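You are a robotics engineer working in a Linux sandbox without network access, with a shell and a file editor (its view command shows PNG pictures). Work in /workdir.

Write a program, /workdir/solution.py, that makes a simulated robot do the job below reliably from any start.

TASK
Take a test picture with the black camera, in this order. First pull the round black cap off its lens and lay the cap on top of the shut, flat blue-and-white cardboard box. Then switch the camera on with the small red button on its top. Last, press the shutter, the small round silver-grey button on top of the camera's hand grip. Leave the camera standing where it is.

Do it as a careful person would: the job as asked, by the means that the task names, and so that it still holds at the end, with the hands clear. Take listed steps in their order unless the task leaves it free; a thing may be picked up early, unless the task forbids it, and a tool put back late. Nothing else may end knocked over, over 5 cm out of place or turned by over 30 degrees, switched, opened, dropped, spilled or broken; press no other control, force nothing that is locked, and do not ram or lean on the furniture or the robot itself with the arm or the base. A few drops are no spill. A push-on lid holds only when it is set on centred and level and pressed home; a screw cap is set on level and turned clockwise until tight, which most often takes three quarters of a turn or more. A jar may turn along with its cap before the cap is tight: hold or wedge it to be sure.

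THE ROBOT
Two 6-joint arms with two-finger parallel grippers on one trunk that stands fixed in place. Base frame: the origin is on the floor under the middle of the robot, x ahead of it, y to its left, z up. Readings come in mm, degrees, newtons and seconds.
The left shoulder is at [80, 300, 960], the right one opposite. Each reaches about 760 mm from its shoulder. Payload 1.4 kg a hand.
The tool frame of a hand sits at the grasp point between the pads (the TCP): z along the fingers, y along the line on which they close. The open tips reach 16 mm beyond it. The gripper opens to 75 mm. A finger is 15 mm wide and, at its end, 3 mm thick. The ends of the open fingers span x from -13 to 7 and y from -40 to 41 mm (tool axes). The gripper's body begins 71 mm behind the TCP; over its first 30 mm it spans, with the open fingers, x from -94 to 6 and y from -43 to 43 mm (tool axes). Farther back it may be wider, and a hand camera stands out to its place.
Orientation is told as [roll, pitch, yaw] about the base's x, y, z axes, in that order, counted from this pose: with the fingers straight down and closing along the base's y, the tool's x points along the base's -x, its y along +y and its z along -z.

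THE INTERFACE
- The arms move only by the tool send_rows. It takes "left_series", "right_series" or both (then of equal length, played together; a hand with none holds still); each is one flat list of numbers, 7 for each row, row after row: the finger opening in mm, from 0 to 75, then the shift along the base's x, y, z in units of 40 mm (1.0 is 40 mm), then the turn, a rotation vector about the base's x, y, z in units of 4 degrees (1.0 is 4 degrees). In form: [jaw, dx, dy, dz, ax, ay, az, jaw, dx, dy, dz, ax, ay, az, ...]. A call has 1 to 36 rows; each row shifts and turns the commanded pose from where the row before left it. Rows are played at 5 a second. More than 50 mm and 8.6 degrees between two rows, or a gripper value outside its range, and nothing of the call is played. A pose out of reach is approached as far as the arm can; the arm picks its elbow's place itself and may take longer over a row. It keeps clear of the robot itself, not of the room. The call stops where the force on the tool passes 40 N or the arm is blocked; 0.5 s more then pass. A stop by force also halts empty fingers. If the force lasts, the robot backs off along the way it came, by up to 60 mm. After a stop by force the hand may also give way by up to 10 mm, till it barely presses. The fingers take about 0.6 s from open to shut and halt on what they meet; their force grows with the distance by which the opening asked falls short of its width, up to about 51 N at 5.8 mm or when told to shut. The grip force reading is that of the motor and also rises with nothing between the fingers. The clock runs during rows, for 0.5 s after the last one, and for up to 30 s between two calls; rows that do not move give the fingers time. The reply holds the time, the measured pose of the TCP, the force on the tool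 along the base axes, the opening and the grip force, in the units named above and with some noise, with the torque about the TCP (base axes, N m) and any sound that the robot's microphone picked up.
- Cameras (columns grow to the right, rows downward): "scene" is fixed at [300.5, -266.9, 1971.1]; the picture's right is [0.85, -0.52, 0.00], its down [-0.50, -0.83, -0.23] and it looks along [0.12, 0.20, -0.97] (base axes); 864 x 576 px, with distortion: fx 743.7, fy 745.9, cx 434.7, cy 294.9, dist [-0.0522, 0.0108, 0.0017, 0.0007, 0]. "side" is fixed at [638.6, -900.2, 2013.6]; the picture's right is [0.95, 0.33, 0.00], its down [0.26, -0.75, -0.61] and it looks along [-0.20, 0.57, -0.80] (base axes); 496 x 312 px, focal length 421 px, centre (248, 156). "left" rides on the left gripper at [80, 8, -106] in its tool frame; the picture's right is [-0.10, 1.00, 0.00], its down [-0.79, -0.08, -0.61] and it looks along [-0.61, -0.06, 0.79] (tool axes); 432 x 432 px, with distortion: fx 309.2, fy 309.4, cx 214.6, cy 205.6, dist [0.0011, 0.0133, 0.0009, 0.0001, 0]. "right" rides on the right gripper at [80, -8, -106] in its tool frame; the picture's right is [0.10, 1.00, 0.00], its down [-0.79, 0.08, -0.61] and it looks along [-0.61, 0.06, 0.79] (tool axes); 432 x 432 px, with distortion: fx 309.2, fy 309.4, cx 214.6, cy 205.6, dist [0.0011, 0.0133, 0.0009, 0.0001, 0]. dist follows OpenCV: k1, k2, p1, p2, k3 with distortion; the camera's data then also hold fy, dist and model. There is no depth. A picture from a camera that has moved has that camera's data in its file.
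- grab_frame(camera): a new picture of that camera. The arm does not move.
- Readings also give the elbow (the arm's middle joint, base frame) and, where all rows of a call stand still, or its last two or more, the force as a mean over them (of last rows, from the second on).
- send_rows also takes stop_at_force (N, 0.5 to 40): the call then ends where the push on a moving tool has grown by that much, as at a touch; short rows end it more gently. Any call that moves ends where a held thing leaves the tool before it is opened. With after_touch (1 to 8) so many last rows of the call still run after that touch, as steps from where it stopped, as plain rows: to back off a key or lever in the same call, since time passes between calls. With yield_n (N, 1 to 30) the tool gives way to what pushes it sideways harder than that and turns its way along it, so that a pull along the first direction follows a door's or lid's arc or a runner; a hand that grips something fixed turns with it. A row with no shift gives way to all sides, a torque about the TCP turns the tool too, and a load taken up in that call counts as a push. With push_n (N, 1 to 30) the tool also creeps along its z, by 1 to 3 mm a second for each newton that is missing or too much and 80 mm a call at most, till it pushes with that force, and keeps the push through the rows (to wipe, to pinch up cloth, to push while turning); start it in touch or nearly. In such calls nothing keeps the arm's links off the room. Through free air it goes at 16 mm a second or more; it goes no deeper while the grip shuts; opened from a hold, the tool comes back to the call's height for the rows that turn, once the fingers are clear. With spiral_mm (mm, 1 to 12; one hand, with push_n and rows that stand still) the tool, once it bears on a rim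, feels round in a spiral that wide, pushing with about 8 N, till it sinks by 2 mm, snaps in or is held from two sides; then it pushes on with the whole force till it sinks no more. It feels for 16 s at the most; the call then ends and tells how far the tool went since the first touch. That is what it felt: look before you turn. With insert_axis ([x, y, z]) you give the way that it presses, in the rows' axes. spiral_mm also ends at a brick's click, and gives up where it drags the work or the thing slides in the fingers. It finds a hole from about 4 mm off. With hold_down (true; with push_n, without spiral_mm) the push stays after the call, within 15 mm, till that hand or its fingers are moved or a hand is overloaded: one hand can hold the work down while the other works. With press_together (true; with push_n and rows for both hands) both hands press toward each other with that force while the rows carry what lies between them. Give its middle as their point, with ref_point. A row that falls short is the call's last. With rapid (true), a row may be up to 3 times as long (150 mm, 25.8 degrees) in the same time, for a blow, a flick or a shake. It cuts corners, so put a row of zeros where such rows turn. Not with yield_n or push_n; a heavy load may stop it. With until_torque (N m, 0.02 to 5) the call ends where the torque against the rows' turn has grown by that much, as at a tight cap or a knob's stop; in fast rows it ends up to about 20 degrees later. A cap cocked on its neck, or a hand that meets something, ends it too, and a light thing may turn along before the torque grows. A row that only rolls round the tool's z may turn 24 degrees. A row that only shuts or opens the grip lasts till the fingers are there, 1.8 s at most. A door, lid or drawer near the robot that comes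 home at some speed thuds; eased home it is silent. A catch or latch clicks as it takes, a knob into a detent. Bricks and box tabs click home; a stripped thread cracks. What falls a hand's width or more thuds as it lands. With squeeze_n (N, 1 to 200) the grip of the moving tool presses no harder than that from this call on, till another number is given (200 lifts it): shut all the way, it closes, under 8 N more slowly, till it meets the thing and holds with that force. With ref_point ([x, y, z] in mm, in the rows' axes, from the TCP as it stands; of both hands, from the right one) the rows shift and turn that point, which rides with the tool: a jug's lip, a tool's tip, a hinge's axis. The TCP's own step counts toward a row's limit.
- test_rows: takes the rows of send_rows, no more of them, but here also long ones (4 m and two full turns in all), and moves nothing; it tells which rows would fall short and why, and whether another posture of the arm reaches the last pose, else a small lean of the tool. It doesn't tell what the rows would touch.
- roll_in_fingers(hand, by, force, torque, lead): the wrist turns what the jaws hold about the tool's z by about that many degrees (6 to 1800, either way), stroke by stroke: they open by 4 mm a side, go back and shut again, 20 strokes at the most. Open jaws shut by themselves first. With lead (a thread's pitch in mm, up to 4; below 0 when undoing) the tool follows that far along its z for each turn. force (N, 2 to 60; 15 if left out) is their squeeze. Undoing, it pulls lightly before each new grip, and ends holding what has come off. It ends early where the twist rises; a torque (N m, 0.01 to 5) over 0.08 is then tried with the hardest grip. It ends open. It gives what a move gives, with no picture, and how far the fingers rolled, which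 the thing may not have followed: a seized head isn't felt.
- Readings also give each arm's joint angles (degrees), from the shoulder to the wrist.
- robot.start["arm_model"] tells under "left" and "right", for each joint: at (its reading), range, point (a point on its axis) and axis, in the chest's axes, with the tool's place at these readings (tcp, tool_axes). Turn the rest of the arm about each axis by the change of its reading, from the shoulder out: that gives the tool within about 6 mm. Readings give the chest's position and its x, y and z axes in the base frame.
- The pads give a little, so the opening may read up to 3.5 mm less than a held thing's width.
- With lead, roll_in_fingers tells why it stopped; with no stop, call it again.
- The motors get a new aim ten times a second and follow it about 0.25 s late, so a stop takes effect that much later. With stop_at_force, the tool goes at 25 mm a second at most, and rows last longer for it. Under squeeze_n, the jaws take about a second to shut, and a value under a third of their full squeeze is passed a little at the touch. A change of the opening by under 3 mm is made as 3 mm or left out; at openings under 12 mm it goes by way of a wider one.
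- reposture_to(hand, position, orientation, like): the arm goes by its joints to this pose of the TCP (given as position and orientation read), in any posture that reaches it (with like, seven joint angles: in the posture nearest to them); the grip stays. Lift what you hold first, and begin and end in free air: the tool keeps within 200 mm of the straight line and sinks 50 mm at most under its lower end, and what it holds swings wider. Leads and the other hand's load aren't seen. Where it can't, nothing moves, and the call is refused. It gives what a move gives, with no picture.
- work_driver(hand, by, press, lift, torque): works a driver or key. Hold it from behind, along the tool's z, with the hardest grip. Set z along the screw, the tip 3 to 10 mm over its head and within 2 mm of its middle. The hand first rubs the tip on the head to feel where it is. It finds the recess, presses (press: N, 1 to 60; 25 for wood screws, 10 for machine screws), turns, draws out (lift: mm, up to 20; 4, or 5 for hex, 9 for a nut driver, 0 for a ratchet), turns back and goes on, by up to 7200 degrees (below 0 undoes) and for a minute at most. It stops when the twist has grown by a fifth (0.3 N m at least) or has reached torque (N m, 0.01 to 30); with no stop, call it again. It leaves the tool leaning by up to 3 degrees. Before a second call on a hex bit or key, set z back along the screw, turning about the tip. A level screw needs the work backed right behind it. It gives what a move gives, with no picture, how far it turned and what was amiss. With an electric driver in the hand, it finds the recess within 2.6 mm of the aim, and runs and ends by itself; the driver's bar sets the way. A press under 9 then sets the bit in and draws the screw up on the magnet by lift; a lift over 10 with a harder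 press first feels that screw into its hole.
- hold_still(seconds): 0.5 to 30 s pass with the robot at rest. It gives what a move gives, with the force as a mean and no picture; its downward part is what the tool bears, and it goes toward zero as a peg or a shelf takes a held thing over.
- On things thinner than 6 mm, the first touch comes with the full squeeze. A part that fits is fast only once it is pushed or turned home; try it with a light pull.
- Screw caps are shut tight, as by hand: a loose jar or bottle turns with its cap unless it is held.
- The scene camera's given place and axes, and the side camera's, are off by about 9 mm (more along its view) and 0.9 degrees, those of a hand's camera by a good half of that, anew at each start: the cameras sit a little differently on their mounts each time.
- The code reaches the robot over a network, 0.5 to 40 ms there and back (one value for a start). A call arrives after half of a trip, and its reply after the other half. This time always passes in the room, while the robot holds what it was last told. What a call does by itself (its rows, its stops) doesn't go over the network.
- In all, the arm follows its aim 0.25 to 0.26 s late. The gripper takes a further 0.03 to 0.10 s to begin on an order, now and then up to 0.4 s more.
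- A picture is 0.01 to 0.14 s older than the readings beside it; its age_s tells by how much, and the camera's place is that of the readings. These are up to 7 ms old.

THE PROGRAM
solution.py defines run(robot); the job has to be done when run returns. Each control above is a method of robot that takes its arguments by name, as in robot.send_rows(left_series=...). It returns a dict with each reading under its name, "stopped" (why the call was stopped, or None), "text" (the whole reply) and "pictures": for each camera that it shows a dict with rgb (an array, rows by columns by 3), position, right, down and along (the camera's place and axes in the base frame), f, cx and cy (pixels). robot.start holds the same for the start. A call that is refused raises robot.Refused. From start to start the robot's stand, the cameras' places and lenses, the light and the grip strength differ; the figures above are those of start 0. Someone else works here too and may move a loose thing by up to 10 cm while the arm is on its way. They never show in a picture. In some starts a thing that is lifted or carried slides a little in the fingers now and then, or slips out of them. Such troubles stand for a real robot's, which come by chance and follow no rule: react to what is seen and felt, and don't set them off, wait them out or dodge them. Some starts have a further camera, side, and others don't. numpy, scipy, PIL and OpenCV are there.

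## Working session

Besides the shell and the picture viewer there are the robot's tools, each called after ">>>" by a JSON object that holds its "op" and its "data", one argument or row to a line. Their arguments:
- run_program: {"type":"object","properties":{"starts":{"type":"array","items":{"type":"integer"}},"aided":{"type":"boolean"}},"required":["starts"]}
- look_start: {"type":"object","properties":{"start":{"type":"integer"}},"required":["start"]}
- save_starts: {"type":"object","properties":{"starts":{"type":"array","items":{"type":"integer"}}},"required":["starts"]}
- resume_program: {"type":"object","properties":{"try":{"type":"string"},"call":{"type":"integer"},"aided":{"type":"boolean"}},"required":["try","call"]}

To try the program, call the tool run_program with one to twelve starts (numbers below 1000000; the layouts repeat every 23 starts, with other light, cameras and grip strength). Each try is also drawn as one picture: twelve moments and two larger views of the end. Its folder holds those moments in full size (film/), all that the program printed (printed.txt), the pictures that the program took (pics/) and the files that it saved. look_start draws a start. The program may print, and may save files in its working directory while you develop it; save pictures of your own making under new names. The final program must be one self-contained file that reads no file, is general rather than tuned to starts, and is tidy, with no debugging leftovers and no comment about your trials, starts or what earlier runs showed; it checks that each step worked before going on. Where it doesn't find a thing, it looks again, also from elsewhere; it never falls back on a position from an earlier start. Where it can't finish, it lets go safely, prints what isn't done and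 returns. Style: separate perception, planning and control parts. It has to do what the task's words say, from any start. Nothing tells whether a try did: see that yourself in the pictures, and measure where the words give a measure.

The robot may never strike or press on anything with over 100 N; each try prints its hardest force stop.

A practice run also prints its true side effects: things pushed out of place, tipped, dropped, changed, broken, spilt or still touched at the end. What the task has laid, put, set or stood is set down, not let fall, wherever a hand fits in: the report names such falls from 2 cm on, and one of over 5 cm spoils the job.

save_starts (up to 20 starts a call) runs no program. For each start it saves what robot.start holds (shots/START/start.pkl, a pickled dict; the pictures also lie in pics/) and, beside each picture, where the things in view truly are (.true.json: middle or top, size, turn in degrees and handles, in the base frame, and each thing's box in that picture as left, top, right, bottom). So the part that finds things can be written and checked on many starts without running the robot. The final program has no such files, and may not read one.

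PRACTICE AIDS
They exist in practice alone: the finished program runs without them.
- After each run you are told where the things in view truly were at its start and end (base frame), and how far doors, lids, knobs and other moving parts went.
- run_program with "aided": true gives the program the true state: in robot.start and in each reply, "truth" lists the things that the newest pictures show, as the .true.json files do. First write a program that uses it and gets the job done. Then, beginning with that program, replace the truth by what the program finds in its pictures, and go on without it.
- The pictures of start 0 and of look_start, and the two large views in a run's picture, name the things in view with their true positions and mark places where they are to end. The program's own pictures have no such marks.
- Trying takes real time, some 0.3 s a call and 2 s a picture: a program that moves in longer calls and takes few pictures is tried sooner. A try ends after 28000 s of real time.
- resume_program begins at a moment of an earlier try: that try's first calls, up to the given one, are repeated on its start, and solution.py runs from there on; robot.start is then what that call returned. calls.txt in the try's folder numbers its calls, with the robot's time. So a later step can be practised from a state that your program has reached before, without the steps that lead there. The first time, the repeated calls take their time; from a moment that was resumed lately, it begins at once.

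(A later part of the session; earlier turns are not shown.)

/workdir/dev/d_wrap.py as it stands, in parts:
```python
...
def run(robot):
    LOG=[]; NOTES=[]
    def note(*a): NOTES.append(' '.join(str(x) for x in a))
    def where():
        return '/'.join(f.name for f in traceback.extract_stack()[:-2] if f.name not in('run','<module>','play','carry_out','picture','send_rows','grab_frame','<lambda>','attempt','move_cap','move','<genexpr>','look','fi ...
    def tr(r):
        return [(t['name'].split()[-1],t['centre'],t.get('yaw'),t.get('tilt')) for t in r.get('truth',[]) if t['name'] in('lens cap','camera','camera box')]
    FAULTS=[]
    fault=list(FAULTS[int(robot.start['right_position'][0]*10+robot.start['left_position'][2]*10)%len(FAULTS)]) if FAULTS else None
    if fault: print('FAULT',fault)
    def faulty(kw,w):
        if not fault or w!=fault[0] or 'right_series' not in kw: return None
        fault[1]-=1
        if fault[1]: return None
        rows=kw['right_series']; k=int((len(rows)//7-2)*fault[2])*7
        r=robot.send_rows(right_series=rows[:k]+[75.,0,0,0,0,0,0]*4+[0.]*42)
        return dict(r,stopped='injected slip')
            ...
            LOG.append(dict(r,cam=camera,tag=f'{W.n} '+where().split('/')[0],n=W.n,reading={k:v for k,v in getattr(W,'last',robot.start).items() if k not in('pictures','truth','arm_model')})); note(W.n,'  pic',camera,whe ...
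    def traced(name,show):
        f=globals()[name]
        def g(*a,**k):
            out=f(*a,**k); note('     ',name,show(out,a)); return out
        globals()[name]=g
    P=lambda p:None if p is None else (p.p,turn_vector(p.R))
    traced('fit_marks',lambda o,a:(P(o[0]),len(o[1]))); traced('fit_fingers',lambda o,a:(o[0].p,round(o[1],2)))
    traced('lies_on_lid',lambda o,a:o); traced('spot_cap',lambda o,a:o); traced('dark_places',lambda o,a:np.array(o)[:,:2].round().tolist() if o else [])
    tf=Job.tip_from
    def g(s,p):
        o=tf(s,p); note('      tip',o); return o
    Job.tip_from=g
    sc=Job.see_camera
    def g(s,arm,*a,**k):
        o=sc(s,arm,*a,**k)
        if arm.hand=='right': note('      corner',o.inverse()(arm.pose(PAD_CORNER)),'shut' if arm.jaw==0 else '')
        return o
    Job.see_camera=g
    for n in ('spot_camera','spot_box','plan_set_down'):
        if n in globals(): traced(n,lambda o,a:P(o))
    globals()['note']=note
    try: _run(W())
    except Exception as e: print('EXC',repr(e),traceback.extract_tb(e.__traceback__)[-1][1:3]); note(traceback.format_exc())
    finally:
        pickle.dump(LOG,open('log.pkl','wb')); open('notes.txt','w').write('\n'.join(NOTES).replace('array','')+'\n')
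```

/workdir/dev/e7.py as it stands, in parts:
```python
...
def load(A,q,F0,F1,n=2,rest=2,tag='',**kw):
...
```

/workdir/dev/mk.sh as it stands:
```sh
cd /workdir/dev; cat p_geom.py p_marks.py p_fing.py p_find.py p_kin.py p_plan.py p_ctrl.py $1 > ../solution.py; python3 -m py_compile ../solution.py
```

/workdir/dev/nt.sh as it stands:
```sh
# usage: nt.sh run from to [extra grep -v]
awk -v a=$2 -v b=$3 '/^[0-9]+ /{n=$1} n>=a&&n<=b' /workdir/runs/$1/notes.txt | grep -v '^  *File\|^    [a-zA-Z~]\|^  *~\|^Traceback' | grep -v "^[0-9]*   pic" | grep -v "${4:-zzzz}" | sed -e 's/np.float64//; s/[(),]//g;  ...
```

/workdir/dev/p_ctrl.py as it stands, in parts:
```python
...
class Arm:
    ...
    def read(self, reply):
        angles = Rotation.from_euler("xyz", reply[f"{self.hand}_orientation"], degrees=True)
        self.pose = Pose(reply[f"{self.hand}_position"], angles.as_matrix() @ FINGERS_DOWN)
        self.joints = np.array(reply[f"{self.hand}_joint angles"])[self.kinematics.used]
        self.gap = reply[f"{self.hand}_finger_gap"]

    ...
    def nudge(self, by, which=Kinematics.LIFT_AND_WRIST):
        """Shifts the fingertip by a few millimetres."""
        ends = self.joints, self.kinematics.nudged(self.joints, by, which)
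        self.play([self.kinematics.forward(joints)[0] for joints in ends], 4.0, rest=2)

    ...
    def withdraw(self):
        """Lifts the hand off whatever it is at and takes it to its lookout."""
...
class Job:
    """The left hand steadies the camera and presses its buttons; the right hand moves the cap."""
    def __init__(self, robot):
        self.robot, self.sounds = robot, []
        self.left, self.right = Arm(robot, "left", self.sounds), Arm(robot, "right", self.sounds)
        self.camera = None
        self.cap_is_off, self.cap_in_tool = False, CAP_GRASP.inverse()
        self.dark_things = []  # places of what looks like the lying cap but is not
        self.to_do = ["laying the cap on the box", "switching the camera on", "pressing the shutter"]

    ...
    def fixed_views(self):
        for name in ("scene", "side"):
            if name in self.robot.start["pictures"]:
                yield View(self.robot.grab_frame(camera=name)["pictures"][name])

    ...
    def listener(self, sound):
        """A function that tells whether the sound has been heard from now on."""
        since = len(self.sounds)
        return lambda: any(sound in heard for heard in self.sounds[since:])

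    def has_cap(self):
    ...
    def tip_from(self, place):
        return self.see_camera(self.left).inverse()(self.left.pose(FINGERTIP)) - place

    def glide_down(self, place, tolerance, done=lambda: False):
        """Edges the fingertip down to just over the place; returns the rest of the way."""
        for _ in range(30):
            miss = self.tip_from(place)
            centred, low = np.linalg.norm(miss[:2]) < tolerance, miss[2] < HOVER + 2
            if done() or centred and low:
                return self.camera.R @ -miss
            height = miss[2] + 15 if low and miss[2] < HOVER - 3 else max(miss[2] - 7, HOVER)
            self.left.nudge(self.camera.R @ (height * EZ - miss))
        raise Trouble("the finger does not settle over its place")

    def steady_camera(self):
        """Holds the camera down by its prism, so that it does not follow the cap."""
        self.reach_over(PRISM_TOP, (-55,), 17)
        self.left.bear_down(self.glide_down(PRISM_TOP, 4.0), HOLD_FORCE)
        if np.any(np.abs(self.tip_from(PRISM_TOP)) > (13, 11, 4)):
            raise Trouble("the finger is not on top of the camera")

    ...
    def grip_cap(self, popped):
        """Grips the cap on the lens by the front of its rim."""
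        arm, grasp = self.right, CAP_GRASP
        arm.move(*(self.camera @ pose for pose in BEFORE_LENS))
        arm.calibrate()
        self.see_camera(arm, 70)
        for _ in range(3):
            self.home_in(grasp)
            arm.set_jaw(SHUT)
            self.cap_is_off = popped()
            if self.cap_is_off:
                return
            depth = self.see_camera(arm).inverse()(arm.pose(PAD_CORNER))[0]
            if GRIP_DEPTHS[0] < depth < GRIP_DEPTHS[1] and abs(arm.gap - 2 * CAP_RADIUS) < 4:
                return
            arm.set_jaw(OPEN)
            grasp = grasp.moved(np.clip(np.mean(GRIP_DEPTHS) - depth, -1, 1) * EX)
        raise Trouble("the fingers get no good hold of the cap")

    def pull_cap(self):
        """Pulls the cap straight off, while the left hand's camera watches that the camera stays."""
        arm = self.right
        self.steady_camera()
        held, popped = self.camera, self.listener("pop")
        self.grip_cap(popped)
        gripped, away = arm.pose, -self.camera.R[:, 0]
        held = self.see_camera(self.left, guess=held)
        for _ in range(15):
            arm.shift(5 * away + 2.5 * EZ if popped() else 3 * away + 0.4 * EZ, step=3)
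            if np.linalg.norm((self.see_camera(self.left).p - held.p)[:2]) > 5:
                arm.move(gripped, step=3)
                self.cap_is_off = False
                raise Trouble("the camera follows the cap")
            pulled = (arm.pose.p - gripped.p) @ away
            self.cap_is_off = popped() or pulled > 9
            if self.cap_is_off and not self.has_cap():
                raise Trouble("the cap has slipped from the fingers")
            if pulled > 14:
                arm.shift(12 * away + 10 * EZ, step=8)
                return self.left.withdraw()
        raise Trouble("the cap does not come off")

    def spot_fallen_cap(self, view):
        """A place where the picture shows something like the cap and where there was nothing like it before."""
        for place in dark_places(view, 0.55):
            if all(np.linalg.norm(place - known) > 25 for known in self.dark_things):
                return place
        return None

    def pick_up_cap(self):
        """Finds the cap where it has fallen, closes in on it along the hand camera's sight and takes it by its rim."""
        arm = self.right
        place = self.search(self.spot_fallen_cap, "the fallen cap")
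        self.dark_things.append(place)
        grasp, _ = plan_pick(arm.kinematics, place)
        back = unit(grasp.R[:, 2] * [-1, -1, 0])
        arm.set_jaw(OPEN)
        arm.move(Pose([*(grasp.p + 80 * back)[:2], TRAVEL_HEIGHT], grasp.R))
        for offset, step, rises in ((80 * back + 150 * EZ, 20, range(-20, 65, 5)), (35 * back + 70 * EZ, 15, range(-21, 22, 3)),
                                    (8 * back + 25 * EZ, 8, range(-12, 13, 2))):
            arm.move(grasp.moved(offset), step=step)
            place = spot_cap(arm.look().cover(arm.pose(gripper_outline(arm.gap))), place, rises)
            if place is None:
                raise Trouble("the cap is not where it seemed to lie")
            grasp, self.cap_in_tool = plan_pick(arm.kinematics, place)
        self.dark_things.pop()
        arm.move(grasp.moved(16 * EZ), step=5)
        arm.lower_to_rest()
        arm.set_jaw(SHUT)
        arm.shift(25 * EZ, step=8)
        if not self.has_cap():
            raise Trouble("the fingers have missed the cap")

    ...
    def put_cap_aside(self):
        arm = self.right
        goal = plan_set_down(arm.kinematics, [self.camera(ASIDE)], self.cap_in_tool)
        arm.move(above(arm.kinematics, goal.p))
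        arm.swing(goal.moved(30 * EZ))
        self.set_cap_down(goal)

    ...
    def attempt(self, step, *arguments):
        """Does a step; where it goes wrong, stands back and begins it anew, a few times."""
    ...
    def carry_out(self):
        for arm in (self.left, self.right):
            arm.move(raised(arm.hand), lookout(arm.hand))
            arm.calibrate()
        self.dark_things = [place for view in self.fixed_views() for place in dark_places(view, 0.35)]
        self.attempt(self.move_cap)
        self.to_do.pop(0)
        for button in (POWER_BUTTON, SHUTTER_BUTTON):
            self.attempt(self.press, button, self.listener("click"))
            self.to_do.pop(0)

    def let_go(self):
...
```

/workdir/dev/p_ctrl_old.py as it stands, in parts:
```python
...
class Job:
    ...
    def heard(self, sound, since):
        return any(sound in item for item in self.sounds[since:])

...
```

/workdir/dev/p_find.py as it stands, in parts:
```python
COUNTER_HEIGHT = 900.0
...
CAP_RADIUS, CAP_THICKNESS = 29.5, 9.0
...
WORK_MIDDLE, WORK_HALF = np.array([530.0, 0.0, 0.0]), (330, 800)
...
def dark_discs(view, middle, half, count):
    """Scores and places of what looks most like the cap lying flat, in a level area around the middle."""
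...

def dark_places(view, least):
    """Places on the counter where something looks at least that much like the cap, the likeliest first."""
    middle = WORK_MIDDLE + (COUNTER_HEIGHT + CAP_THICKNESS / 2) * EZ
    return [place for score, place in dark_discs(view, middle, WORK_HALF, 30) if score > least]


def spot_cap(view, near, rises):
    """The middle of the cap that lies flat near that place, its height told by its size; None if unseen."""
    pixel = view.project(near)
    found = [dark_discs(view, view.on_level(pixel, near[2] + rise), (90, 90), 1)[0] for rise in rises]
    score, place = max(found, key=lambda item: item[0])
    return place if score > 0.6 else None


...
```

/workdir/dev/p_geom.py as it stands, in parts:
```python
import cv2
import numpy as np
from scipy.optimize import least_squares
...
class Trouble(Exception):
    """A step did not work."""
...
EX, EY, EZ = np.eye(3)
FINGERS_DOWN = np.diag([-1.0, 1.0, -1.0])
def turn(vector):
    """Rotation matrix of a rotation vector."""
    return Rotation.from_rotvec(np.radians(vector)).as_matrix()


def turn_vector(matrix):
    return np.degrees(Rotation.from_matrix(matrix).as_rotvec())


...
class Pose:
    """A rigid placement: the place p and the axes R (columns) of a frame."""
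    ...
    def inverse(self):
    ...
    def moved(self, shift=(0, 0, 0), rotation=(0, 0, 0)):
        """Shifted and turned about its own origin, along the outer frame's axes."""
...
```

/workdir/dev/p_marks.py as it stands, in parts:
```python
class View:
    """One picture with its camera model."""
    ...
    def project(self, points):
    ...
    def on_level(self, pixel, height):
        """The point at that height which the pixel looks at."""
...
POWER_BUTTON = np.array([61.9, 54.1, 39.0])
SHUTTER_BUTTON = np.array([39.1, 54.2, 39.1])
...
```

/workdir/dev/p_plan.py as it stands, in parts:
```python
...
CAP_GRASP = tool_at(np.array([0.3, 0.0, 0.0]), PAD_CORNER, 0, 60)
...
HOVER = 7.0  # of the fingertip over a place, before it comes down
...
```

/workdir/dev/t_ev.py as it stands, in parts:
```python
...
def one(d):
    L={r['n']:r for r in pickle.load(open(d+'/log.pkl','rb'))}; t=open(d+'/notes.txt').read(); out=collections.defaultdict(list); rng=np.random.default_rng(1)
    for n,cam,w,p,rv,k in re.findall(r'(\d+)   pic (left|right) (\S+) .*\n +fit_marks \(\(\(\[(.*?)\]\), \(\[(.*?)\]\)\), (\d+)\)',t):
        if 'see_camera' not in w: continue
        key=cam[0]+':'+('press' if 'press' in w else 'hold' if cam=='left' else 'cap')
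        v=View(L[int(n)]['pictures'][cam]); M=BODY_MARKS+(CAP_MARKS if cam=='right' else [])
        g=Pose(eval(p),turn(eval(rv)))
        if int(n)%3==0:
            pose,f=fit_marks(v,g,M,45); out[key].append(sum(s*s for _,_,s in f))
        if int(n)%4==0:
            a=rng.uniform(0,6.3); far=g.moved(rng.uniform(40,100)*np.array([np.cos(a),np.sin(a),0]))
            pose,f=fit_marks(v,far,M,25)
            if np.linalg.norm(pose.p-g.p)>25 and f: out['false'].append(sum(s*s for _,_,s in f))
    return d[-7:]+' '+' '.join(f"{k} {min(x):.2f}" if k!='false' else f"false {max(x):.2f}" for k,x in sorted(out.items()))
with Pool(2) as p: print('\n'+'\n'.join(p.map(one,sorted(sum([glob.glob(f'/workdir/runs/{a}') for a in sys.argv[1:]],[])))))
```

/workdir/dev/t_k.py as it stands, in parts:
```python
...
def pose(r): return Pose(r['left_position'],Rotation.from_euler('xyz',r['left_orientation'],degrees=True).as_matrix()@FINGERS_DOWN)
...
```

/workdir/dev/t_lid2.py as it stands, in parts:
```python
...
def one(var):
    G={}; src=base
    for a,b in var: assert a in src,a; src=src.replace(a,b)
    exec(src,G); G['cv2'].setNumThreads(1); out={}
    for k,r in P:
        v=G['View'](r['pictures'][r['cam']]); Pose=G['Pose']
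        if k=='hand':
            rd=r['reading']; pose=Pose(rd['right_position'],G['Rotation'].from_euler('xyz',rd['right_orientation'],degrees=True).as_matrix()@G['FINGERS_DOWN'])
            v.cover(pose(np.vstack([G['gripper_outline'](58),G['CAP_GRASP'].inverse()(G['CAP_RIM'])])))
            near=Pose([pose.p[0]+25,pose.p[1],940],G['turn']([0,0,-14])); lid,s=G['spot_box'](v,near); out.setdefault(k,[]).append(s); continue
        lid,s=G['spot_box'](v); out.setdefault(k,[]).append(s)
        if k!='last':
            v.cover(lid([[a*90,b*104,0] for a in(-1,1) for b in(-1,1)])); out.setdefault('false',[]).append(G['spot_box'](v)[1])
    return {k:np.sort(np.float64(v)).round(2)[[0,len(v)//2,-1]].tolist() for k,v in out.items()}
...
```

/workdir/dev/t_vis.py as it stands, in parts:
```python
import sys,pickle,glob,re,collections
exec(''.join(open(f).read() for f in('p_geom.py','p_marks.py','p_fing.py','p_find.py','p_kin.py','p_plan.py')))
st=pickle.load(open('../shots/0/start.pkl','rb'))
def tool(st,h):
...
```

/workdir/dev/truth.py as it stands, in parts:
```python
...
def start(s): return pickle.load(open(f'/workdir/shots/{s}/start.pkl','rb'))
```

View /workdir/dev/z.png

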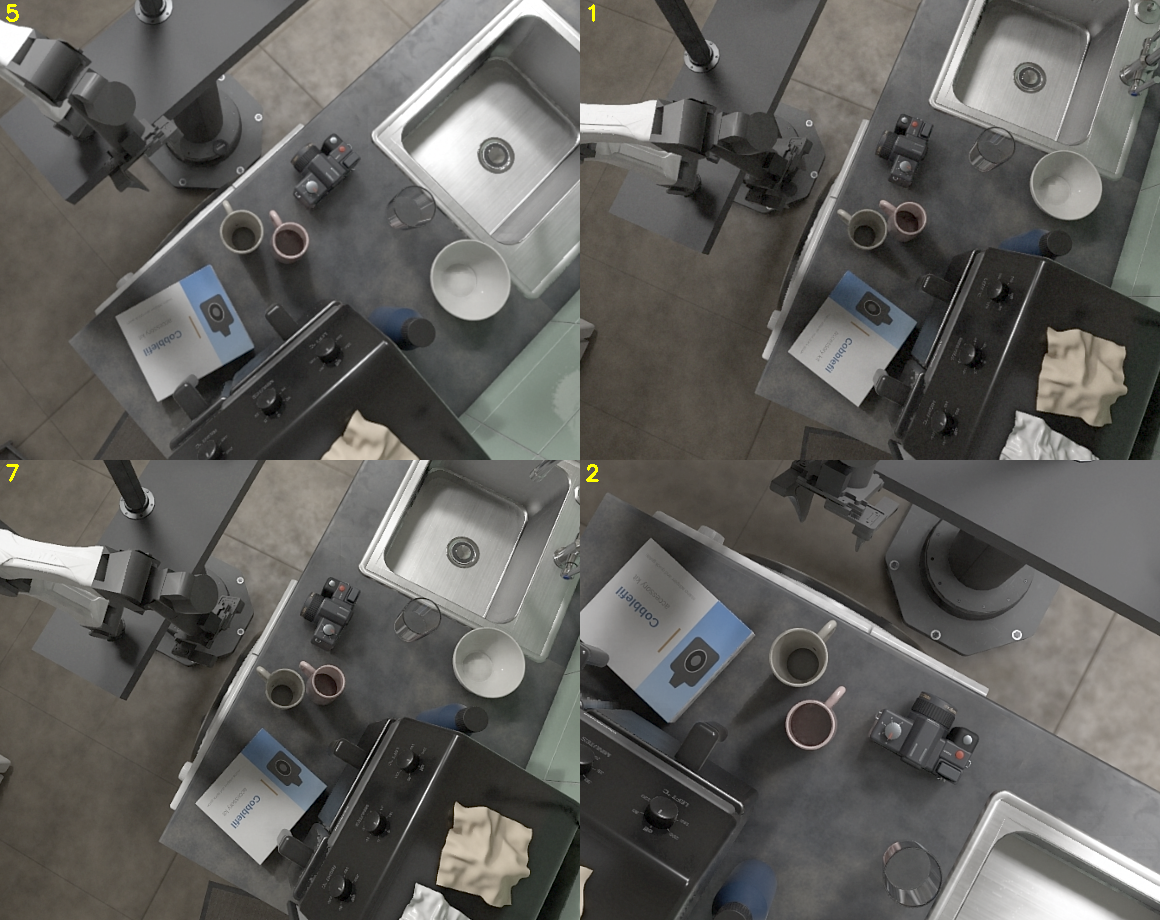

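```bash
cd /workdir/dev; sh nt.sh 021_start8 127 170 'fm' | grep -v 'withdraw/s\|dark' | cut -c1-130 | head -40; cat > t_slide.py <<'E'
import sys,pickle,glob,re
exec(''.join(open(f).read() for f in('p_geom.py','p_marks.py','p_fing.py','p_find.py','p_kin.py','p_plan.py')))
np.set_printoptions(precision=1,suppress=True,linewidth=200)
for d in sorted(sum([glob.glob(f'/workdir/runs/{a}') for a in sys.argv[1:]],[])):
    L={r['n']:r for r in pickle.load(open(d+'/log.pkl','rb'))}; t=open(d+'/notes.txt').read(); out=[]
    for n,p,rv,k in re.findall(r'(\d+)   pic right lay_cap\S* .*\n +fit_marks \(\(\(\[(.*?)\]\), \(\[(.*?)\]\)\), (\d+)\)',t):
        r=L[int(n)]['reading']; tool=Pose(r['right_position'],Rotation.from_euler('xyz',r['right_orientation'],degrees=True).as_matrix()@FINGERS_DOWN)
        c=CAP_GRASP@tool.inverse()@Pose(eval(p),turn(eval(rv))); out.append(f'{c.p}{turn_vector(c.R).round()}{k}')
    print(d[-7:],re.sub(r' +',' ',' -> '.join(out)))
E
python3 t_slide.py '01[6-9]_*' '020_*'
```

```text
127 l press/reach_over [463.6 36.2 1029.5] F [-1.2 1.7 -1.1] gap 0.0 q [34. 19. 78. 42. 93. 4.] 
 fm [435.9 -22. 944.9] [-2.3 -3.2 -0.2] 7
 tip [-2.5 -1.1 29.4]
129 l press/glide_down/nudge [468.2 35. 1025.8] F [-0.4 0.9 0.2] gap 0.0 q [34. 20. 78. 41. 93. 4.] 
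 fm [435.9 -21.4 944.7] [-2.4 -3.2 -0.2] 7
 tip [1.9 -2.7 25.8]
131 l press/glide_down/nudge [468.4 36.2 1021.7] F [-0.8 0.9 1.4] gap 0.0 q [34. 20. 78. 41. 94. 4.] 
 fm [435.7 -21.6 944.2] [-2.3 -3.1 -0.1] 7
 tip [2.2 -1. 21.9]
133 l press/glide_down/nudge [467.9 36.9 1015.8] F [-0.2 1.5 0.8] gap 0.0 q [34. 21. 78. 42. 94. 4.] 
 fm [435.4 -21.5 944.] [-2.3 -3.2 -0.1] 7
 tip [1.4 -0.1 15.9]
135 l press/glide_down/nudge [467.4 37.2 1010.4] F [0. 0.1 1.7] gap 0.0 q [34. 22. 78. 42. 94. 4.] 
 fm [435.3 -21.6 943.8] [-2.3 -3.2 -0.2] 7
 tip [0.2 0.4 10.6]
137 l press/glide_down/nudge [465.5 37.7 1000.9] F [-3.7 2.9 -2.] gap 0.0 q [34. 22. 78. 42. 94. 4.] 
 fm [434.8 -21.3 943.8] [-2.4 -3.3 -0.3] 6
 tip [-1.9 1.5 1.3]
139 l press/glide_down/nudge [466.7 37. 1006.4] F [3.7 -2.5 1.4] gap 0.0 q [34. 22. 78. 42. 94. 4.] 
 fm [435.3 -20.9 944.6] [-2.5 -3.4 -0.2] 6
 tip [-0.6 0.2 5.9]
141 l press/bear_down [459.1 41.2 994.5] F [-2.4 1.4 2.6] gap 0.0 q [34. 22. 79. 44. 94. 4.] 
142 l press/withdraw/lift_off [466.9 36.8 1025.3] F [-3.8 2.9 -3.3] gap 0.0 q [34. 22. 73. 46. 94. 4.] 
146 r stand_back/set_jaw [332.3 -248.8 1093.1] F [0.2 -0.5 1.7] gap 75.0 q [16. -26. 107. 54. 101. 11.] 
 spot_camera [442.6 -30.1 937.] [0. 0. 0.]
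148 l press/reach_over [432.2 76.3 1053.3] F [-3.7 2.9 -3.6] gap 0.0 q [32. 12. 80. 50. 93. 4.] 
 fm [436.2 -22.6 946.3] [-2.3 -3. -0.6] 7
150 l press/reach_over [452.3 52.5 1042.9] F [-1.5 1.1 0.3] gap 0.0 q [33. 14. 81. 42. 92. 4.] 
 fm [436.1 -22.4 945.3] [-2.2 -3.2 -0.3] 7
152 l press/reach_over [463.3 37.7 1024.7] F [-3.1 3.7 -1.8] gap 0.0 q [34. 19. 79. 41. 93. 4.] 
 fm [435.6 -21.7 944.9] [-2.3 -3.2 -0.2] 7
 tip [-2.8 0.5 24.4]
154 l press/glide_down/nudge [466.9 36.1 1020.4] F [-2.8 2.2 -0.9] gap 0.0 q [34. 20. 79. 40. 93. 4.] 
 fm [435.9 -21.4 944.4] [-2.3 -3.2 -0.1] 7
 tip [0.2 -1.3 20.2]
156 l press/glide_down/nudge [467.8 35.8 1013.6] F [-2.5 2.4 -1.3] gap 0.0 q [34. 21. 79. 40. 93. 4.] 
 fm [435.2 -21.6 944.1] [-2.3 -3.2 -0.2] 7
 tip [1.1 -1.2 13.6]
158 l press/glide_down/nudge [467.6 36.1 1006.2] F [-3.2 3.4 -2.1] gap 0.0 q [34. 22. 79. 41. 94. 4.] 
 fm [435.1 -21.1 944.1] [-2.4 -3.3 -0.3] 6
start40 [-1.7 -0.1 -1.2][ 0. 0. -1.]3 -> [-1.5 -1.7 -1.6][ 1. 0. -1.]3
start41 [-0.6 -0.2 1.6][ 0. 0. -0.]3 -> [-0.9 -2. 1.2][ 0. 1. -1.]3
start42 [-1. 0.3 -0.6][-0. -0. -1.]3 -> [-1.6 -0.5 -2.7][0. 0. 0.]3
start47 [-2.2 -0.3 0.5][ 0. 0. -1.]3 -> [-2.9 2.1 -0.3][ 1. 0. -0.]3
start47 [-0.9 -0.4 -0.3][ 0. 1. -1.]3 -> [-1.7 2.3 -1.2][ 1. 0. -0.]3
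start49 
start50 [-1.6 -0.3 -2. ][-0. 0. -0.]3 -> [-1.2 1.3 -1.8][ 0. -0. 1.]3
start51 [ 0. -0.3 -0.1][ 0. -0. -1.]3 -> [-0.4 -1.4 -1.4][ 0. 0. -0.]3
start53 [0.9 0.3 3.3][ 1. 0. -1.]3 -> [-1.1 0.7 1.3][ 0. 2. -1.]3
start49 [-0.4 -0.3 -1. ][ 0. 0. -0.]3 -> [-2.6 -1.1 -2.7][ 1. -0. -2.]3
start52 [ 0.2 -0. 1.9][ 0. 1. -1.]3 -> [0.4 1.2 2.3][ 1. 1. -1.]3
start54 [-0.4 -0.3 -0.1][ 1. 1. -2.]3 -> [-1.3 1.1 -2.2][1. 1. 0.]3
start55 
start56 
start57 [1.3 0.3 0.7][ 0. 0. -1.]3 -> [ 0.4 0.4 -1. ][0. 1. 0.]3
start58 [-0.4 0.1 0.9][ 0. 0. -1.]3 -> [ 0. -1.7 -0.2][0. 1. 1.]3
start59 [ 0.4 -0.4 -2.4][-0. 0. -0.]3 -> [-0.7 1. -3.6][0. 0. 0.]3
start60 [ 0.4 0.3 -1.1][ 0. 0. -0.]3 -> [-0.4 -1.2 -2.7][ 1. 1. -1.]3
start61 [-1.9 -0.1 0.7][ 0. 0. -1.]3 -> [-2.3 -1.9 -1.3][ 0. -1. -1.]3
start62 
start63 [ 0.4 -0.2 0.8][-0. 1. -3.]3 -> [-0. -1.2 -0.7][ 0. 1. -1.]3
start64 [ 0.5 -0. 0.9][ 0. 1. -2.]3 -> [-0.6 -0.4 -1.4][ 0. 2. -0.]3
start65 [-0.3 -0.4 0.3][ 0. -0. -1.]3 -> [-1.3 -1.9 -2.3][ 0. 1. -0.]3
```

```bash
cd /workdir/dev; cat > ed.py <<'E'
def edit(name,pairs):
    s=open(name).read()
    for a,b in pairs:
        assert s.count(a)==1,(name,a)
        s=s.replace(a,b)
    open(name,'w').write(s)
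def between(name,a,b,new):
    s=open(name).read(); i=s.index(a); j=s.index(b,i); open(name,'w').write(s[:i]+new+s[j:])
E
python3 - <<'E'
from ed import *
between('p_find.py','def dark_places','def spot_cap','''def spot_new_disc(view, earlier):
    """Where a dark disc of the cap's size has turned up since an earlier picture of that fixed camera; None if nowhere."""
    change = copy.copy(view)
    change.rgb = 100 * (view.rgb + 8) / (earlier.rgb + 8)
    for score, place in dark_discs(change, WORK_MIDDLE + (COUNTER_HEIGHT + CAP_THICKNESS / 2) * EZ, WORK_HALF, 3):
        if score > 0.7 and dark_discs(view, place, (60, 60), 1)[0][0] > 0.6:
            return place
    return None


''')
edit('p_geom.py',[("import cv2\n","import copy\n\nimport cv2\n")])
between('p_ctrl.py','    def spot_fallen_cap','    def pick_up_cap','''    def spot_fallen_cap(self, view):
        for earlier in self.first_views:
            if np.allclose(earlier.pose.p, view.pose.p):
                return spot_new_disc(view, earlier)
        return None

''')
edit('p_ctrl.py',[("        self.dark_things.append(place)\n",""),("        self.dark_things.pop()\n",""),
("        self.dark_things = []  # places of what looks like the lying cap but is not\n",""),
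("        self.camera = None\n","        self.camera, self.first_views = None, []\n"),
("self.dark_things = [place for view in self.fixed_views() for place in dark_places(view, 0.35)]","self.first_views = list(self.fixed_views())"),
('''        """A function that tells whether the sound has been heard from now on."""
        since = len(self.sounds)
        return lambda: any(sound in heard for heard in self.sounds[since:])
''','''        """A function that tells how often the sound has been heard from now on."""
        since = len(self.sounds)
        return lambda: sum(heard.count(sound) for heard in self.sounds[since:])
'''),
("self.cap_is_off = popped()\n","self.cap_is_off = popped() > 0\n"),
("self.cap_is_off = popped() or pulled > 9","self.cap_is_off = popped() > 0 or pulled > 9"),
('''        for button in (POWER_BUTTON, SHUTTER_BUTTON):
            self.attempt(self.press, button, self.listener("click"))
            self.to_do.pop(0)
''','''        toggles = self.listener("click")
        self.attempt(self.press, POWER_BUTTON, lambda: toggles() % 2 == 1)
        self.to_do.pop(0)
        self.attempt(self.press, SHUTTER_BUTTON, self.listener("click"))
        self.to_do.pop(0)
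'''),
])
between('p_ctrl.py','    def glide_down','    def steady_camera','''    def glide_down(self, place, tolerance, done=lambda: False):
        """Edges the fingertip down to just over the place; returns the rest of the way.

        It always arrives from above, so that the joints have no slack left for the stroke that follows.
        """
        rising = False
        for _ in range(30):
            miss = self.tip_from(place)
            if done() or not rising and np.linalg.norm(miss[:2]) < tolerance and miss[2] < HOVER + 2:
                return self.camera.R @ -miss
            rising = miss[2] < HOVER + (6 if rising else -3)
            rise = 12 if rising else np.clip(HOVER - miss[2], -7, 0)
            self.left.nudge(self.camera.R @ (-miss[0], -miss[1], rise))
        raise Trouble("the finger does not settle over its place")

''')
edit('d_wrap.py',[("traced('dark_places',lambda o,a:np.array(o)[:,:2].round().tolist() if o else [])","traced('spot_new_disc',lambda o,a:o)")])
E
cat > t_cap.py <<'E'
import sys,pickle,glob,re
exec(''.join(open(f).read() for f in('p_geom.py','p_marks.py','p_fing.py','p_find.py','p_kin.py','p_plan.py')))
np.set_printoptions(precision=1,suppress=True,linewidth=200)
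for d in sorted(sum([glob.glob(f'/workdir/runs/{a}') for a in sys.argv[1:]],[])):
    LL=pickle.load(open(d+'/log.pkl','rb')); L={r['n']:r for r in LL}; t=open(d+'/notes.txt').read(); out=[]
    first={}
    for r in LL:
        if r['cam'] in('scene','side'):
            v=View(r['pictures'][r['cam']]); e=first.setdefault(r['cam'],v)
            if 'pick_up' in r['tag']:
                c=copy.copy(v); c.rgb=100*(v.rgb+8)/(e.rgb+8)
                s,p=dark_discs(c,WORK_MIDDLE+904.5*EZ,WORK_HALF,3)[0]; out.append((round(float(s),2),round(float(dark_discs(v,p,(60,60),1)[0][0]),2),r['cam'],p[:2].round().tolist()))
    print(d[-7:],sorted(out)[::-1][:3])
    for n,p in re.findall(r'(\d+)   pic right pick_up\S* .*\n +spot_cap \[(.*?)\]',t):
        v=View(L[int(n)]['pictures']['right']); p=np.array(p.split(),float); px=v.project(p)
        print('   hand',n,p,round(float(max(dark_discs(v,v.on_level(px,p[2]+k),(90,90),1)[0][0] for k in range(-12,13,3))),2))
E
python3 t_cap.py '021_*'
```

```text
_start1 [(0.65, 0.44, 'side', [206.0, -398.0]), (0.64, 0.51, 'scene', [206.0, 266.0]), (0.64, 0.43, 'side', [208.0, -388.0])]
   hand 84 [ 246.5 -323.4  909.5] 0.41
_start2 [(0.6, 0.7, 'side', [206.0, 544.0]), (0.58, 0.59, 'side', [206.0, 356.0]), (0.57, 0.61, 'scene', [270.0, 72.0])]
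_start5 [(0.62, 0.62, 'side', [414.0, 300.0]), (0.62, 0.53, 'side', [508.0, 790.0]), (0.59, 0.59, 'side', [414.0, 292.0])]
_start7 [(0.64, 0.58, 'side', [522.0, -16.0]), (0.63, 0.54, 'side', [234.0, 678.0]), (0.63, 0.51, 'side', [234.0, 678.0])]
   hand 75 [486.4 -47.9 899.5] 0.65
   hand 77 [517.1 -45.5 893.5] 0.67
_start8 [(0.87, 0.89, 'scene', [552.0, -450.0]), (0.86, 0.87, 'side', [550.0, -396.0])]
   hand 64 [ 534.9 -433.8  959.5] 0.9
   hand 66 [ 541.4 -433.6  950.5] 0.91
   hand 68 [ 535.7 -429.9  954.5] 0.88
```

```bash
cd /workdir/dev; python3 - <<'E'
from ed import *
edit('p_find.py',[("if score > 0.7 and dark_discs(view, place, (60, 60), 1)[0][0] > 0.6:","if score > 0.72 and dark_discs(view, place, (60, 60), 1)[0][0] > 0.65:"),("return place if score > 0.6 else None","return place if score > 0.75 else None")])
s=open('d_wrap.py').read()
s=s.replace("    globals()['note']=note\n",'''    globals()['note']=note
    mode=['aside','aside','moved','giveup','moved'][int(robot.start['right_position'][0]*10+robot.start['left_position'][2]*10)%5]; print('MODE',mode)
    once=[]
    lc=Job.lay_cap
    def lay(s):
        if mode=='aside' and not once:
            once.append(1); s.right.withdraw(); s.put_cap_aside(); raise Trouble('staged')
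        if mode=='giveup': raise Trouble('staged')
        return lc(s)
    Job.lay_cap=lay
    if mode=='moved':
        offs={'spot_camera':[(50,-80,0),0,(-60,70,0),0,(25,30,0)],'spot_box':[0,0,(-50,85,0)]}
        def wrong(name):
            f=globals()[name]
            def g(*a):
                o=f(*a); k=offs[name].pop(0) if offs[name] else 0
                if k and o is not None: note('      STAGED',k); return o.moved(k,(0,0,8))
                return o
            globals()[name]=g
        wrong('spot_camera'); wrong('spot_box')
''')
open('d_fault.py','w').write(s)
E
sh mk.sh d_fault.py
```

```text
(no output)
```

>>> {"op": "run_program", "data": {
  "starts": [5,7,2,1],
  "aided": true
}}

```text
start 5: the program ran to its end; ended at 206 s after 129 calls; force stops 0; side effects: none; picture: runs/022_start5/film.png
truly, at the start (base frame, mm): lens focus ring middle [457.0, -12.0, 937.0], turned to 0.0 degrees (shut 0.0, open 90.0); camera box middle [544.0, -414.0, 918.0], turned -104.0 degrees; camera power button middle [497.0, 42.0, 973.0], slid to -0.0 (shut 0.0, open 2.0); shutter button middle [474.0, 42.0, 973.0], slid to -0.0 (shut 0.0, open 2.0); rinse button middle [377.0, -296.0, 754.0], slid to -0.0 (shut 0.0, open 2.0); start button middle [377.0, -339.0, 756.0], slid to -0.0 (shut 0.0, open 2.0); washer power button middle [377.0, -376.0, 768.0], slid to -0.0 (shut 0.0, open 2.0); soak button middle [377.0, -259.0, 754.0], slid to -0.0 (shut 0.0, open 2.0); hot button middle [377.0, -222.0, 754.0], slid to -0.0 (shut 0.0, open 2.0); program dial middle [369.0, -461.0, 771.0], turned to 0.0 degrees (shut 0.0, open 324.0); latte mug middle [471.0, -207.0, 964.0], turned 166.0 degrees; camera box lid middle [544.0, -414.0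, 939.0], turned to -0.0 degrees (shut 0.0, open 150.0); tea mug middle [541.0, -152.0, 954.0], turned 167.0 degrees; soap drawer middle [442.0, -46.0, 791.0], slid to 0.0 (shut 0.0, open 190.0); lens cap middle [435.0, -12.0, 937.0], turned -90.0 degrees; mode dial middle [512.0, -54.0, 978.0], turned to 0.0 degrees (shut 0.0, open 200.0)
truly, at the end (base frame, mm): lens focus ring middle [466.0, -21.0, 937.0], turned to 9.5 degrees (shut 0.0, open 90.0); camera box middle [544.0, -414.0, 918.0], turned -104.0 degrees; camera power button middle [504.0, 34.0, 973.0], slid to -0.0 (shut 0.0, open 2.0); shutter button middle [481.0, 33.0, 973.0], slid to -0.0 (shut 0.0, open 2.0); latte mug middle [471.0, -207.0, 964.0], turned 166.0 degrees; tea mug middle [541.0, -152.0, 954.0], turned 167.0 degrees; mode dial middle [522.0, -62.0, 978.0], turned to 0.0 degrees (shut 0.0, open 200.0); lens cap middle [513.0, -408.0, 944.0], turned 137.0 degrees; camera box lid middle [544.0, -414.0, 939.0], turned to -0.0 degrees (shut 0.0, open 150.0); camera battery middle [532.0, 31.0, 962.0], turned -89.0 degrees; camera middle [510.0, -18.0, 948.0], turned -89.0 degrees; soak button middle [377.0, -259.0, 754.0], slid to -0.0 (shut 0.0, open 2.0); rinse button middle [377.0, -296.0, 754.0], slid to -0.0 (shut 0.0, open 2.0); soap drawer middle [442.0, -46.0, 791.0], slid to 0.0 (shut 0.0, open 190.0); left heat dial middle [712.0, -246.0, 1192.0], turned to 0.0 degrees (shut 0.0, open 300.0); program dial middle [369.0, -461.0, 771.0], turned to 0.0 degrees (shut 0.0, open 324.0)
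truly, parts that move: lens focus ring turns from 0 (shut) to 90 (open) degrees: 0 at the start, 0 to 9.5 on the way, 9.5 at the end; camera power button slides from 0 (shut) to 2 (open) mm: -0 at the start, -0 to 2 on the way, -0 at the end; shutter button slides from 0 (shut) to 2 (open) mm: -0 at the start, -0 to 2 on the way, -0 at the end; rinse button slides from 0 (shut) to 2 (open) mm: -0 at the start, -0 to -0 on the way, -0 at the end; start button slides from 0 (shut) to 2 (open) mm: -0 at the start, -0 to -0 on the way, -0 at the end; washer power button slides from 0 (shut) to 2 (open) mm: -0 at the start, -0 to -0 on the way, -0 at the end; soak button slides from 0 (shut) to 2 (open) mm: -0 at the start, -0 to -0 on the way, -0 at the end; hot button slides from 0 (shut) to 2 (open) mm: -0 at the start, -0 to -0 on the way, -0 at the end
MODE aside
Trying again: the cap comes to rest at a wrong height.
Done: the cap lies on the box, and the power button and the shutter have each clicked.

start 7: the program ran to its end; ended at 208 s after 143 calls; force stops 0; side effects: none; picture: runs/022_start7/film.png
truly, at the start (base frame, mm): lens focus ring middle [457.0, -62.0, 937.0], turned to 0.0 degrees (shut 0.0, open 90.0); camera box middle [544.0, -464.0, 918.0], turned -104.0 degrees; camera power button middle [497.0, -8.0, 973.0], slid to -0.0 (shut 0.0, open 2.0); shutter button middle [474.0, -8.0, 973.0], slid to -0.0 (shut 0.0, open 2.0); soak button middle [377.0, -309.0, 754.0], slid to -0.0 (shut 0.0, open 2.0); hot button middle [377.0, -272.0, 754.0], slid to -0.0 (shut 0.0, open 2.0); rinse button middle [377.0, -346.0, 754.0], slid to -0.0 (shut 0.0, open 2.0); start button middle [377.0, -389.0, 756.0], slid to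 -0.0 (shut 0.0, open 2.0); washer power button middle [377.0, -426.0, 768.0], slid to -0.0 (shut 0.0, open 2.0); latte mug middle [471.0, -257.0, 964.0], turned 166.0 degrees; program dial middle [369.0, -511.0, 771.0], turned to 0.0 degrees (shut 0.0, open 324.0); soap drawer middle [442.0, -96.0, 791.0], slid to 0.0 (shut 0.0, open 190.0); tea mug middle [541.0, -202.0, 954.0], turned 167.0 degrees; lens cap middle [435.0, -62.0, 937.0], turned -90.0 degrees; camera box lid middle [544.0, -464.0, 939.0], turned to -0.0 degrees (shut 0.0, open 150.0); mode dial middle [512.0, -104.0, 978.0], turned to 0.0 degrees (shut 0.0, open 200.0)
truly, at the end (base frame, mm): lens focus ring middle [470.0, -54.0, 937.0], turned to 0.3 degrees (shut 0.0, open 90.0); camera box middle [544.0, -464.0, 918.0], turned -104.0 degrees; camera power button middle [515.0, -5.0, 973.0], slid to -0.0 (shut 0.0, open 2.0); shutter button middle [492.0, -2.0, 973.0], slid to -0.0 (shut 0.0, open 2.0); latte mug middle [471.0, -257.0, 964.0], turned 166.0 degrees; mode dial middle [519.0, -102.0, 978.0], turned to 0.0 degrees (shut 0.0, open 200.0); tea mug middle [541.0, -202.0, 954.0], turned 167.0 degrees; camera middle [513.0, -57.0, 948.0], turned -96.0 degrees; lens cap middle [520.0, -459.0, 944.0], turned 130.0 degrees; camera box lid middle [544.0, -464.0, 939.0], turned to -0.0 degrees (shut 0.0, open 150.0); camera battery middle [542.0, -11.0, 962.0], turned -96.0 degrees; soap drawer middle [442.0, -96.0, 791.0], slid to 0.0 (shut 0.0, open 190.0); left heat dial middle [712.0, -296.0, 1192.0], turned to 0.0 degrees (shut 0.0, open 300.0); program dial middle [369.0, -511.0, 771.0], turned to 0.0 degrees (shut 0.0, open 324.0); left fryer drawer middle [728.0, -341.0, 992.0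], slid to 0.0 (shut 0.0, open 200.0); fryer timer dial middle [706.0, -404.0, 1192.0], turned to 0.0 degrees (shut 0.0, open 300.0)
truly, parts that move: lens focus ring turns from 0 (shut) to 90 (open) degrees: 0 at the start, 0 to 0.3 on the way, 0.3 at the end; camera power button slides from 0 (shut) to 2 (open) mm: -0 at the start, -0 to 2 on the way, -0 at the end; shutter button slides from 0 (shut) to 2 (open) mm: -0 at the start, -0 to 2 on the way, -0 at the end; soak button slides from 0 (shut) to 2 (open) mm: -0 at the start, -0 to -0 on the way, -0 at the end; hot button slides from 0 (shut) to 2 (open) mm: -0 at the start, -0 to -0 on the way, -0 at the end; rinse button slides from 0 (shut) to 2 (open) mm: -0 at the start, -0 to -0 on the way, -0 at the end; start button slides from 0 (shut) to 2 (open) mm: -0 at the start, -0 to -0 on the way, -0 at the end; washer power button slides from 0 (shut) to 2 (open) mm: -0 at the start, -0 to -0 on the way, -0 at the end
MODE aside
Trying again: the right arm was stopped: stopped in row 4 (right hand): the arm was blocked (hand on something outside); the commanded pose is now the measured one.
Done: the cap lies on the box, and the power button and the shutter have each clicked.

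start 2: the program ran to its end; ended at 204 s after 138 calls; force stops 0; side effects: none; picture: runs/022_start2/film.png
truly, at the start (base frame, mm): lens focus ring middle [457.0, -12.0, 937.0], turned to 0.0 degrees (shut 0.0, open 90.0); camera box middle [544.0, -414.0, 918.0], turned -104.0 degrees; camera power button middle [497.0, 42.0, 973.0], slid to -0.0 (shut 0.0, open 2.0); shutter button middle [474.0, 42.0, 973.0], slid to -0.0 (shut 0.0, open 2.0); rinse button middle [377.0, -296.0, 754.0], slid to -0.0 (shut 0.0, open 2.0); start button middle [377.0, -339.0, 756.0], slid to -0.0 (shut 0.0, open 2.0); soak button middle [377.0, -259.0, 754.0], slid to -0.0 (shut 0.0, open 2.0); hot button middle [377.0, -222.0, 754.0], slid to -0.0 (shut 0.0, open 2.0); program dial middle [369.0, -461.0, 771.0], turned to 0.0 degrees (shut 0.0, open 324.0); latte mug middle [471.0, -207.0, 964.0], turned 166.0 degrees; camera box lid middle [544.0, -414.0, 939.0], turned to -0.0 degrees (shut 0.0, open 150.0); tea mug middle [541.0, -152.0, 954.0], turned 167.0 degrees; soap drawer middle [442.0, -46.0, 791.0], slid to 0.0 (shut 0.0, open 190.0); lens cap middle [435.0, -12.0, 937.0], turned -90.0 degrees; mode dial middle [512.0, -54.0, 978.0], turned to 0.0 degrees (shut 0.0, open 200.0); camera battery middle [524.0, 39.0, 962.0], turned -90.0 degrees
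truly, at the end (base frame, mm): lens focus ring middle [457.0, -12.0, 937.0], turned to 0.0 degrees (shut 0.0, open 90.0); camera box middle [544.0, -414.0, 918.0], turned -104.0 degrees; camera power button middle [497.0, 42.0, 973.0], slid to -0.0 (shut 0.0, open 2.0); shutter button middle [474.0, 42.0, 973.0], slid to -0.0 (shut 0.0, open 2.0); latte mug middle [471.0, -207.0, 964.0], turned 166.0 degrees; tea mug middle [541.0, -152.0, 954.0], turned 167.0 degrees; mode dial middle [512.0, -54.0, 978.0], turned to 0.0 degrees (shut 0.0, open 200.0); lens cap middle [514.0, -408.0, 944.0], turned 136.0 degrees; camera battery middle [525.0, 39.0, 962.0], turned -90.0 degrees; camera box lid middle [544.0, -414.0, 939.0], turned to -0.0 degrees (shut 0.0, open 150.0); camera middle [501.0, -10.0, 948.0], turned -90.0 degrees; soap drawer middle [442.0, -46.0, 791.0], slid to 0.0 (shut 0.0, open 190.0); program dial middle [369.0, -461.0, 771.0], turned to 0.0 degrees (shut 0.0, open 324.0); left heat dial middle [712.0, -246.0, 1192.0], turned to 0.0 degrees (shut 0.0, open 300.0); fryer timer dial middle [706.0, -354.0, 1192.0], turned to 0.0 degrees (shut 0.0, open 300.0); tumbler middle [670.0, 60.0, 946.0], turned -90.0 degrees
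truly, parts that move: lens focus ring turns from 0 (shut) to 90 (open) degrees: 0 at the start, 0 to 0 on the way, 0 at the end; camera power button slides from 0 (shut) to 2 (open) mm: -0 at the start, -0 to 2 on the way, -0 at the end; shutter button slides from 0 (shut) to 2 (open) mm: -0 at the start, -0 to 2 on the way, -0 at the end; rinse button slides from 0 (shut) to 2 (open) mm: -0 at the start, -0 to -0 on the way, -0 at the end; start button slides from 0 (shut) to 2 (open) mm: -0 at the start, -0 to -0 on the way, -0 at the end; soak button slides from 0 (shut) to 2 (open) mm: -0 at the start, -0 to -0 on the way, -0 at the end; hot button slides from 0 (shut) to 2 (open) mm: -0 at the start, -0 to -0 on the way, -0 at the end; program dial turns from 0 (shut) to 324 (open) degrees: 0 at the start, 0 to 0 on the way, 0 at the end
MODE moved
Trying again: the box is not where it was.
Done: the cap lies on the box, and the power button and the shutter have each clicked.

start 1: the program ran to its end; ended at 87 s after 60 calls; force stops 0; side effects: camera/cap is still touched; camera is still touched; camera/battery is still touched; picture: runs/022_start1/film.png
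truly, at the start (base frame, mm): lens focus ring middle [457.0, -62.0, 937.0], turned to 0.0 degrees (shut 0.0, open 90.0); camera box middle [544.0, -464.0, 918.0], turned -104.0 degrees; shutter button middle [474.0, -8.0, 973.0], slid to -0.0 (shut 0.0, open 2.0); soak button middle [377.0, -309.0, 754.0], slid to -0.0 (shut 0.0, open 2.0); hot button middle [377.0, -272.0, 754.0], slid to -0.0 (shut 0.0, open 2.0); rinse button middle [377.0, -346.0, 754.0], slid to -0.0 (shut 0.0, open 2.0); start button middle [377.0, -389.0, 756.0], slid to -0.0 (shut 0.0, open 2.0); washer power button middle [377.0, -426.0, 768.0], slid to -0.0 (shut 0.0, open 2.0); latte mug middle [471.0, -257.0, 964.0], turned 166.0 degrees; program dial middle [369.0, -511.0, 771.0], turned to 0.0 degrees (shut 0.0, open 324.0); soap drawer middle [442.0, -96.0, 791.0], slid to 0.0 (shut 0.0, open 190.0); tea mug middle [541.0, -202.0, 954.0], turned 167.0 degrees; lens cap middle [435.0, -62.0, 937.0], turned -90.0 degrees; camera box lid middle [544.0, -464.0, 939.0], turned to -0.0 degrees (shut 0.0, open 150.0); mode dial middle [512.0, -104.0, 978.0], turned to 0.0 degrees (shut 0.0, open 200.0); camera middle [501.0, -60.0, 948.0], turned -90.0 degrees
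truly, at the end (base frame, mm): lens focus ring middle [468.0, -60.0, 949.0], turned to 0.0 degrees (shut 0.0, open 90.0); camera box middle [544.0, -464.0, 918.0], turned -104.0 degrees; camera power button middle [515.0, -8.0, 979.0], slid to -0.0 (shut 0.0, open 2.0); shutter button middle [493.0, -7.0, 982.0], slid to -0.0 (shut 0.0, open 2.0); lens cap middle [466.0, 93.0, 963.0], turned -165.0 degrees; camera battery middle [541.0, -13.0, 963.0], turned -93.0 degrees; camera middle [513.0, -60.0, 953.0], turned -93.0 degrees; mode dial middle [527.0, -105.0, 981.0], turned to 0.0 degrees (shut 0.0, open 200.0); tumbler middle [670.0, 10.0, 946.0], turned -90.0 degrees; soap drawer middle [442.0, -96.0, 791.0], slid to 0.0 (shut 0.0, open 190.0); tea mug middle [541.0, -202.0, 954.0], turned 167.0 degrees; latte mug middle [471.0, -257.0, 964.0], turned 166.0 degrees; cereal bowl middle [840.0, -5.0, 934.0], turned -90.0 degrees; drink bottle middle [800.0, -172.0, 1018.0], turned -70.0 degrees
truly, parts that move: lens focus ring turns from 0 (shut) to 90 (open) degrees: 0 at the start, 0 to 0 on the way, 0 at the end; shutter button slides from 0 (shut) to 2 (open) mm: -0 at the start, -0 to -0 on the way, -0 at the end; soak button slides from 0 (shut) to 2 (open) mm: -0 at the start, -0 to -0 on the way, -0 at the end; hot button slides from 0 (shut) to 2 (open) mm: -0 at the start, -0 to -0 on the way, -0 at the end; rinse button slides from 0 (shut) to 2 (open) mm: -0 at the start, -0 to -0 on the way, -0 at the end; start button slides from 0 (shut) to 2 (open) mm: -0 at the start, -0 to -0 on the way, -0 at the end; washer power button slides from 0 (shut) to 2 (open) mm: -0 at the start, -0 to -0 on the way, -0 at the end; program dial turns from 0 (shut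) to 324 (open) degrees: 0 at the start, 0 to 0 on the way, 0 at the end
MODE giveup
Trying again: staged.
Trying again: staged.
Trying again: staged.
Trying again: staged.
Giving up: staged. Not done: laying the cap on the box; switching the camera on; pressing the shutter.
The hands stay where they are: the cap comes to rest at a wrong height.
```

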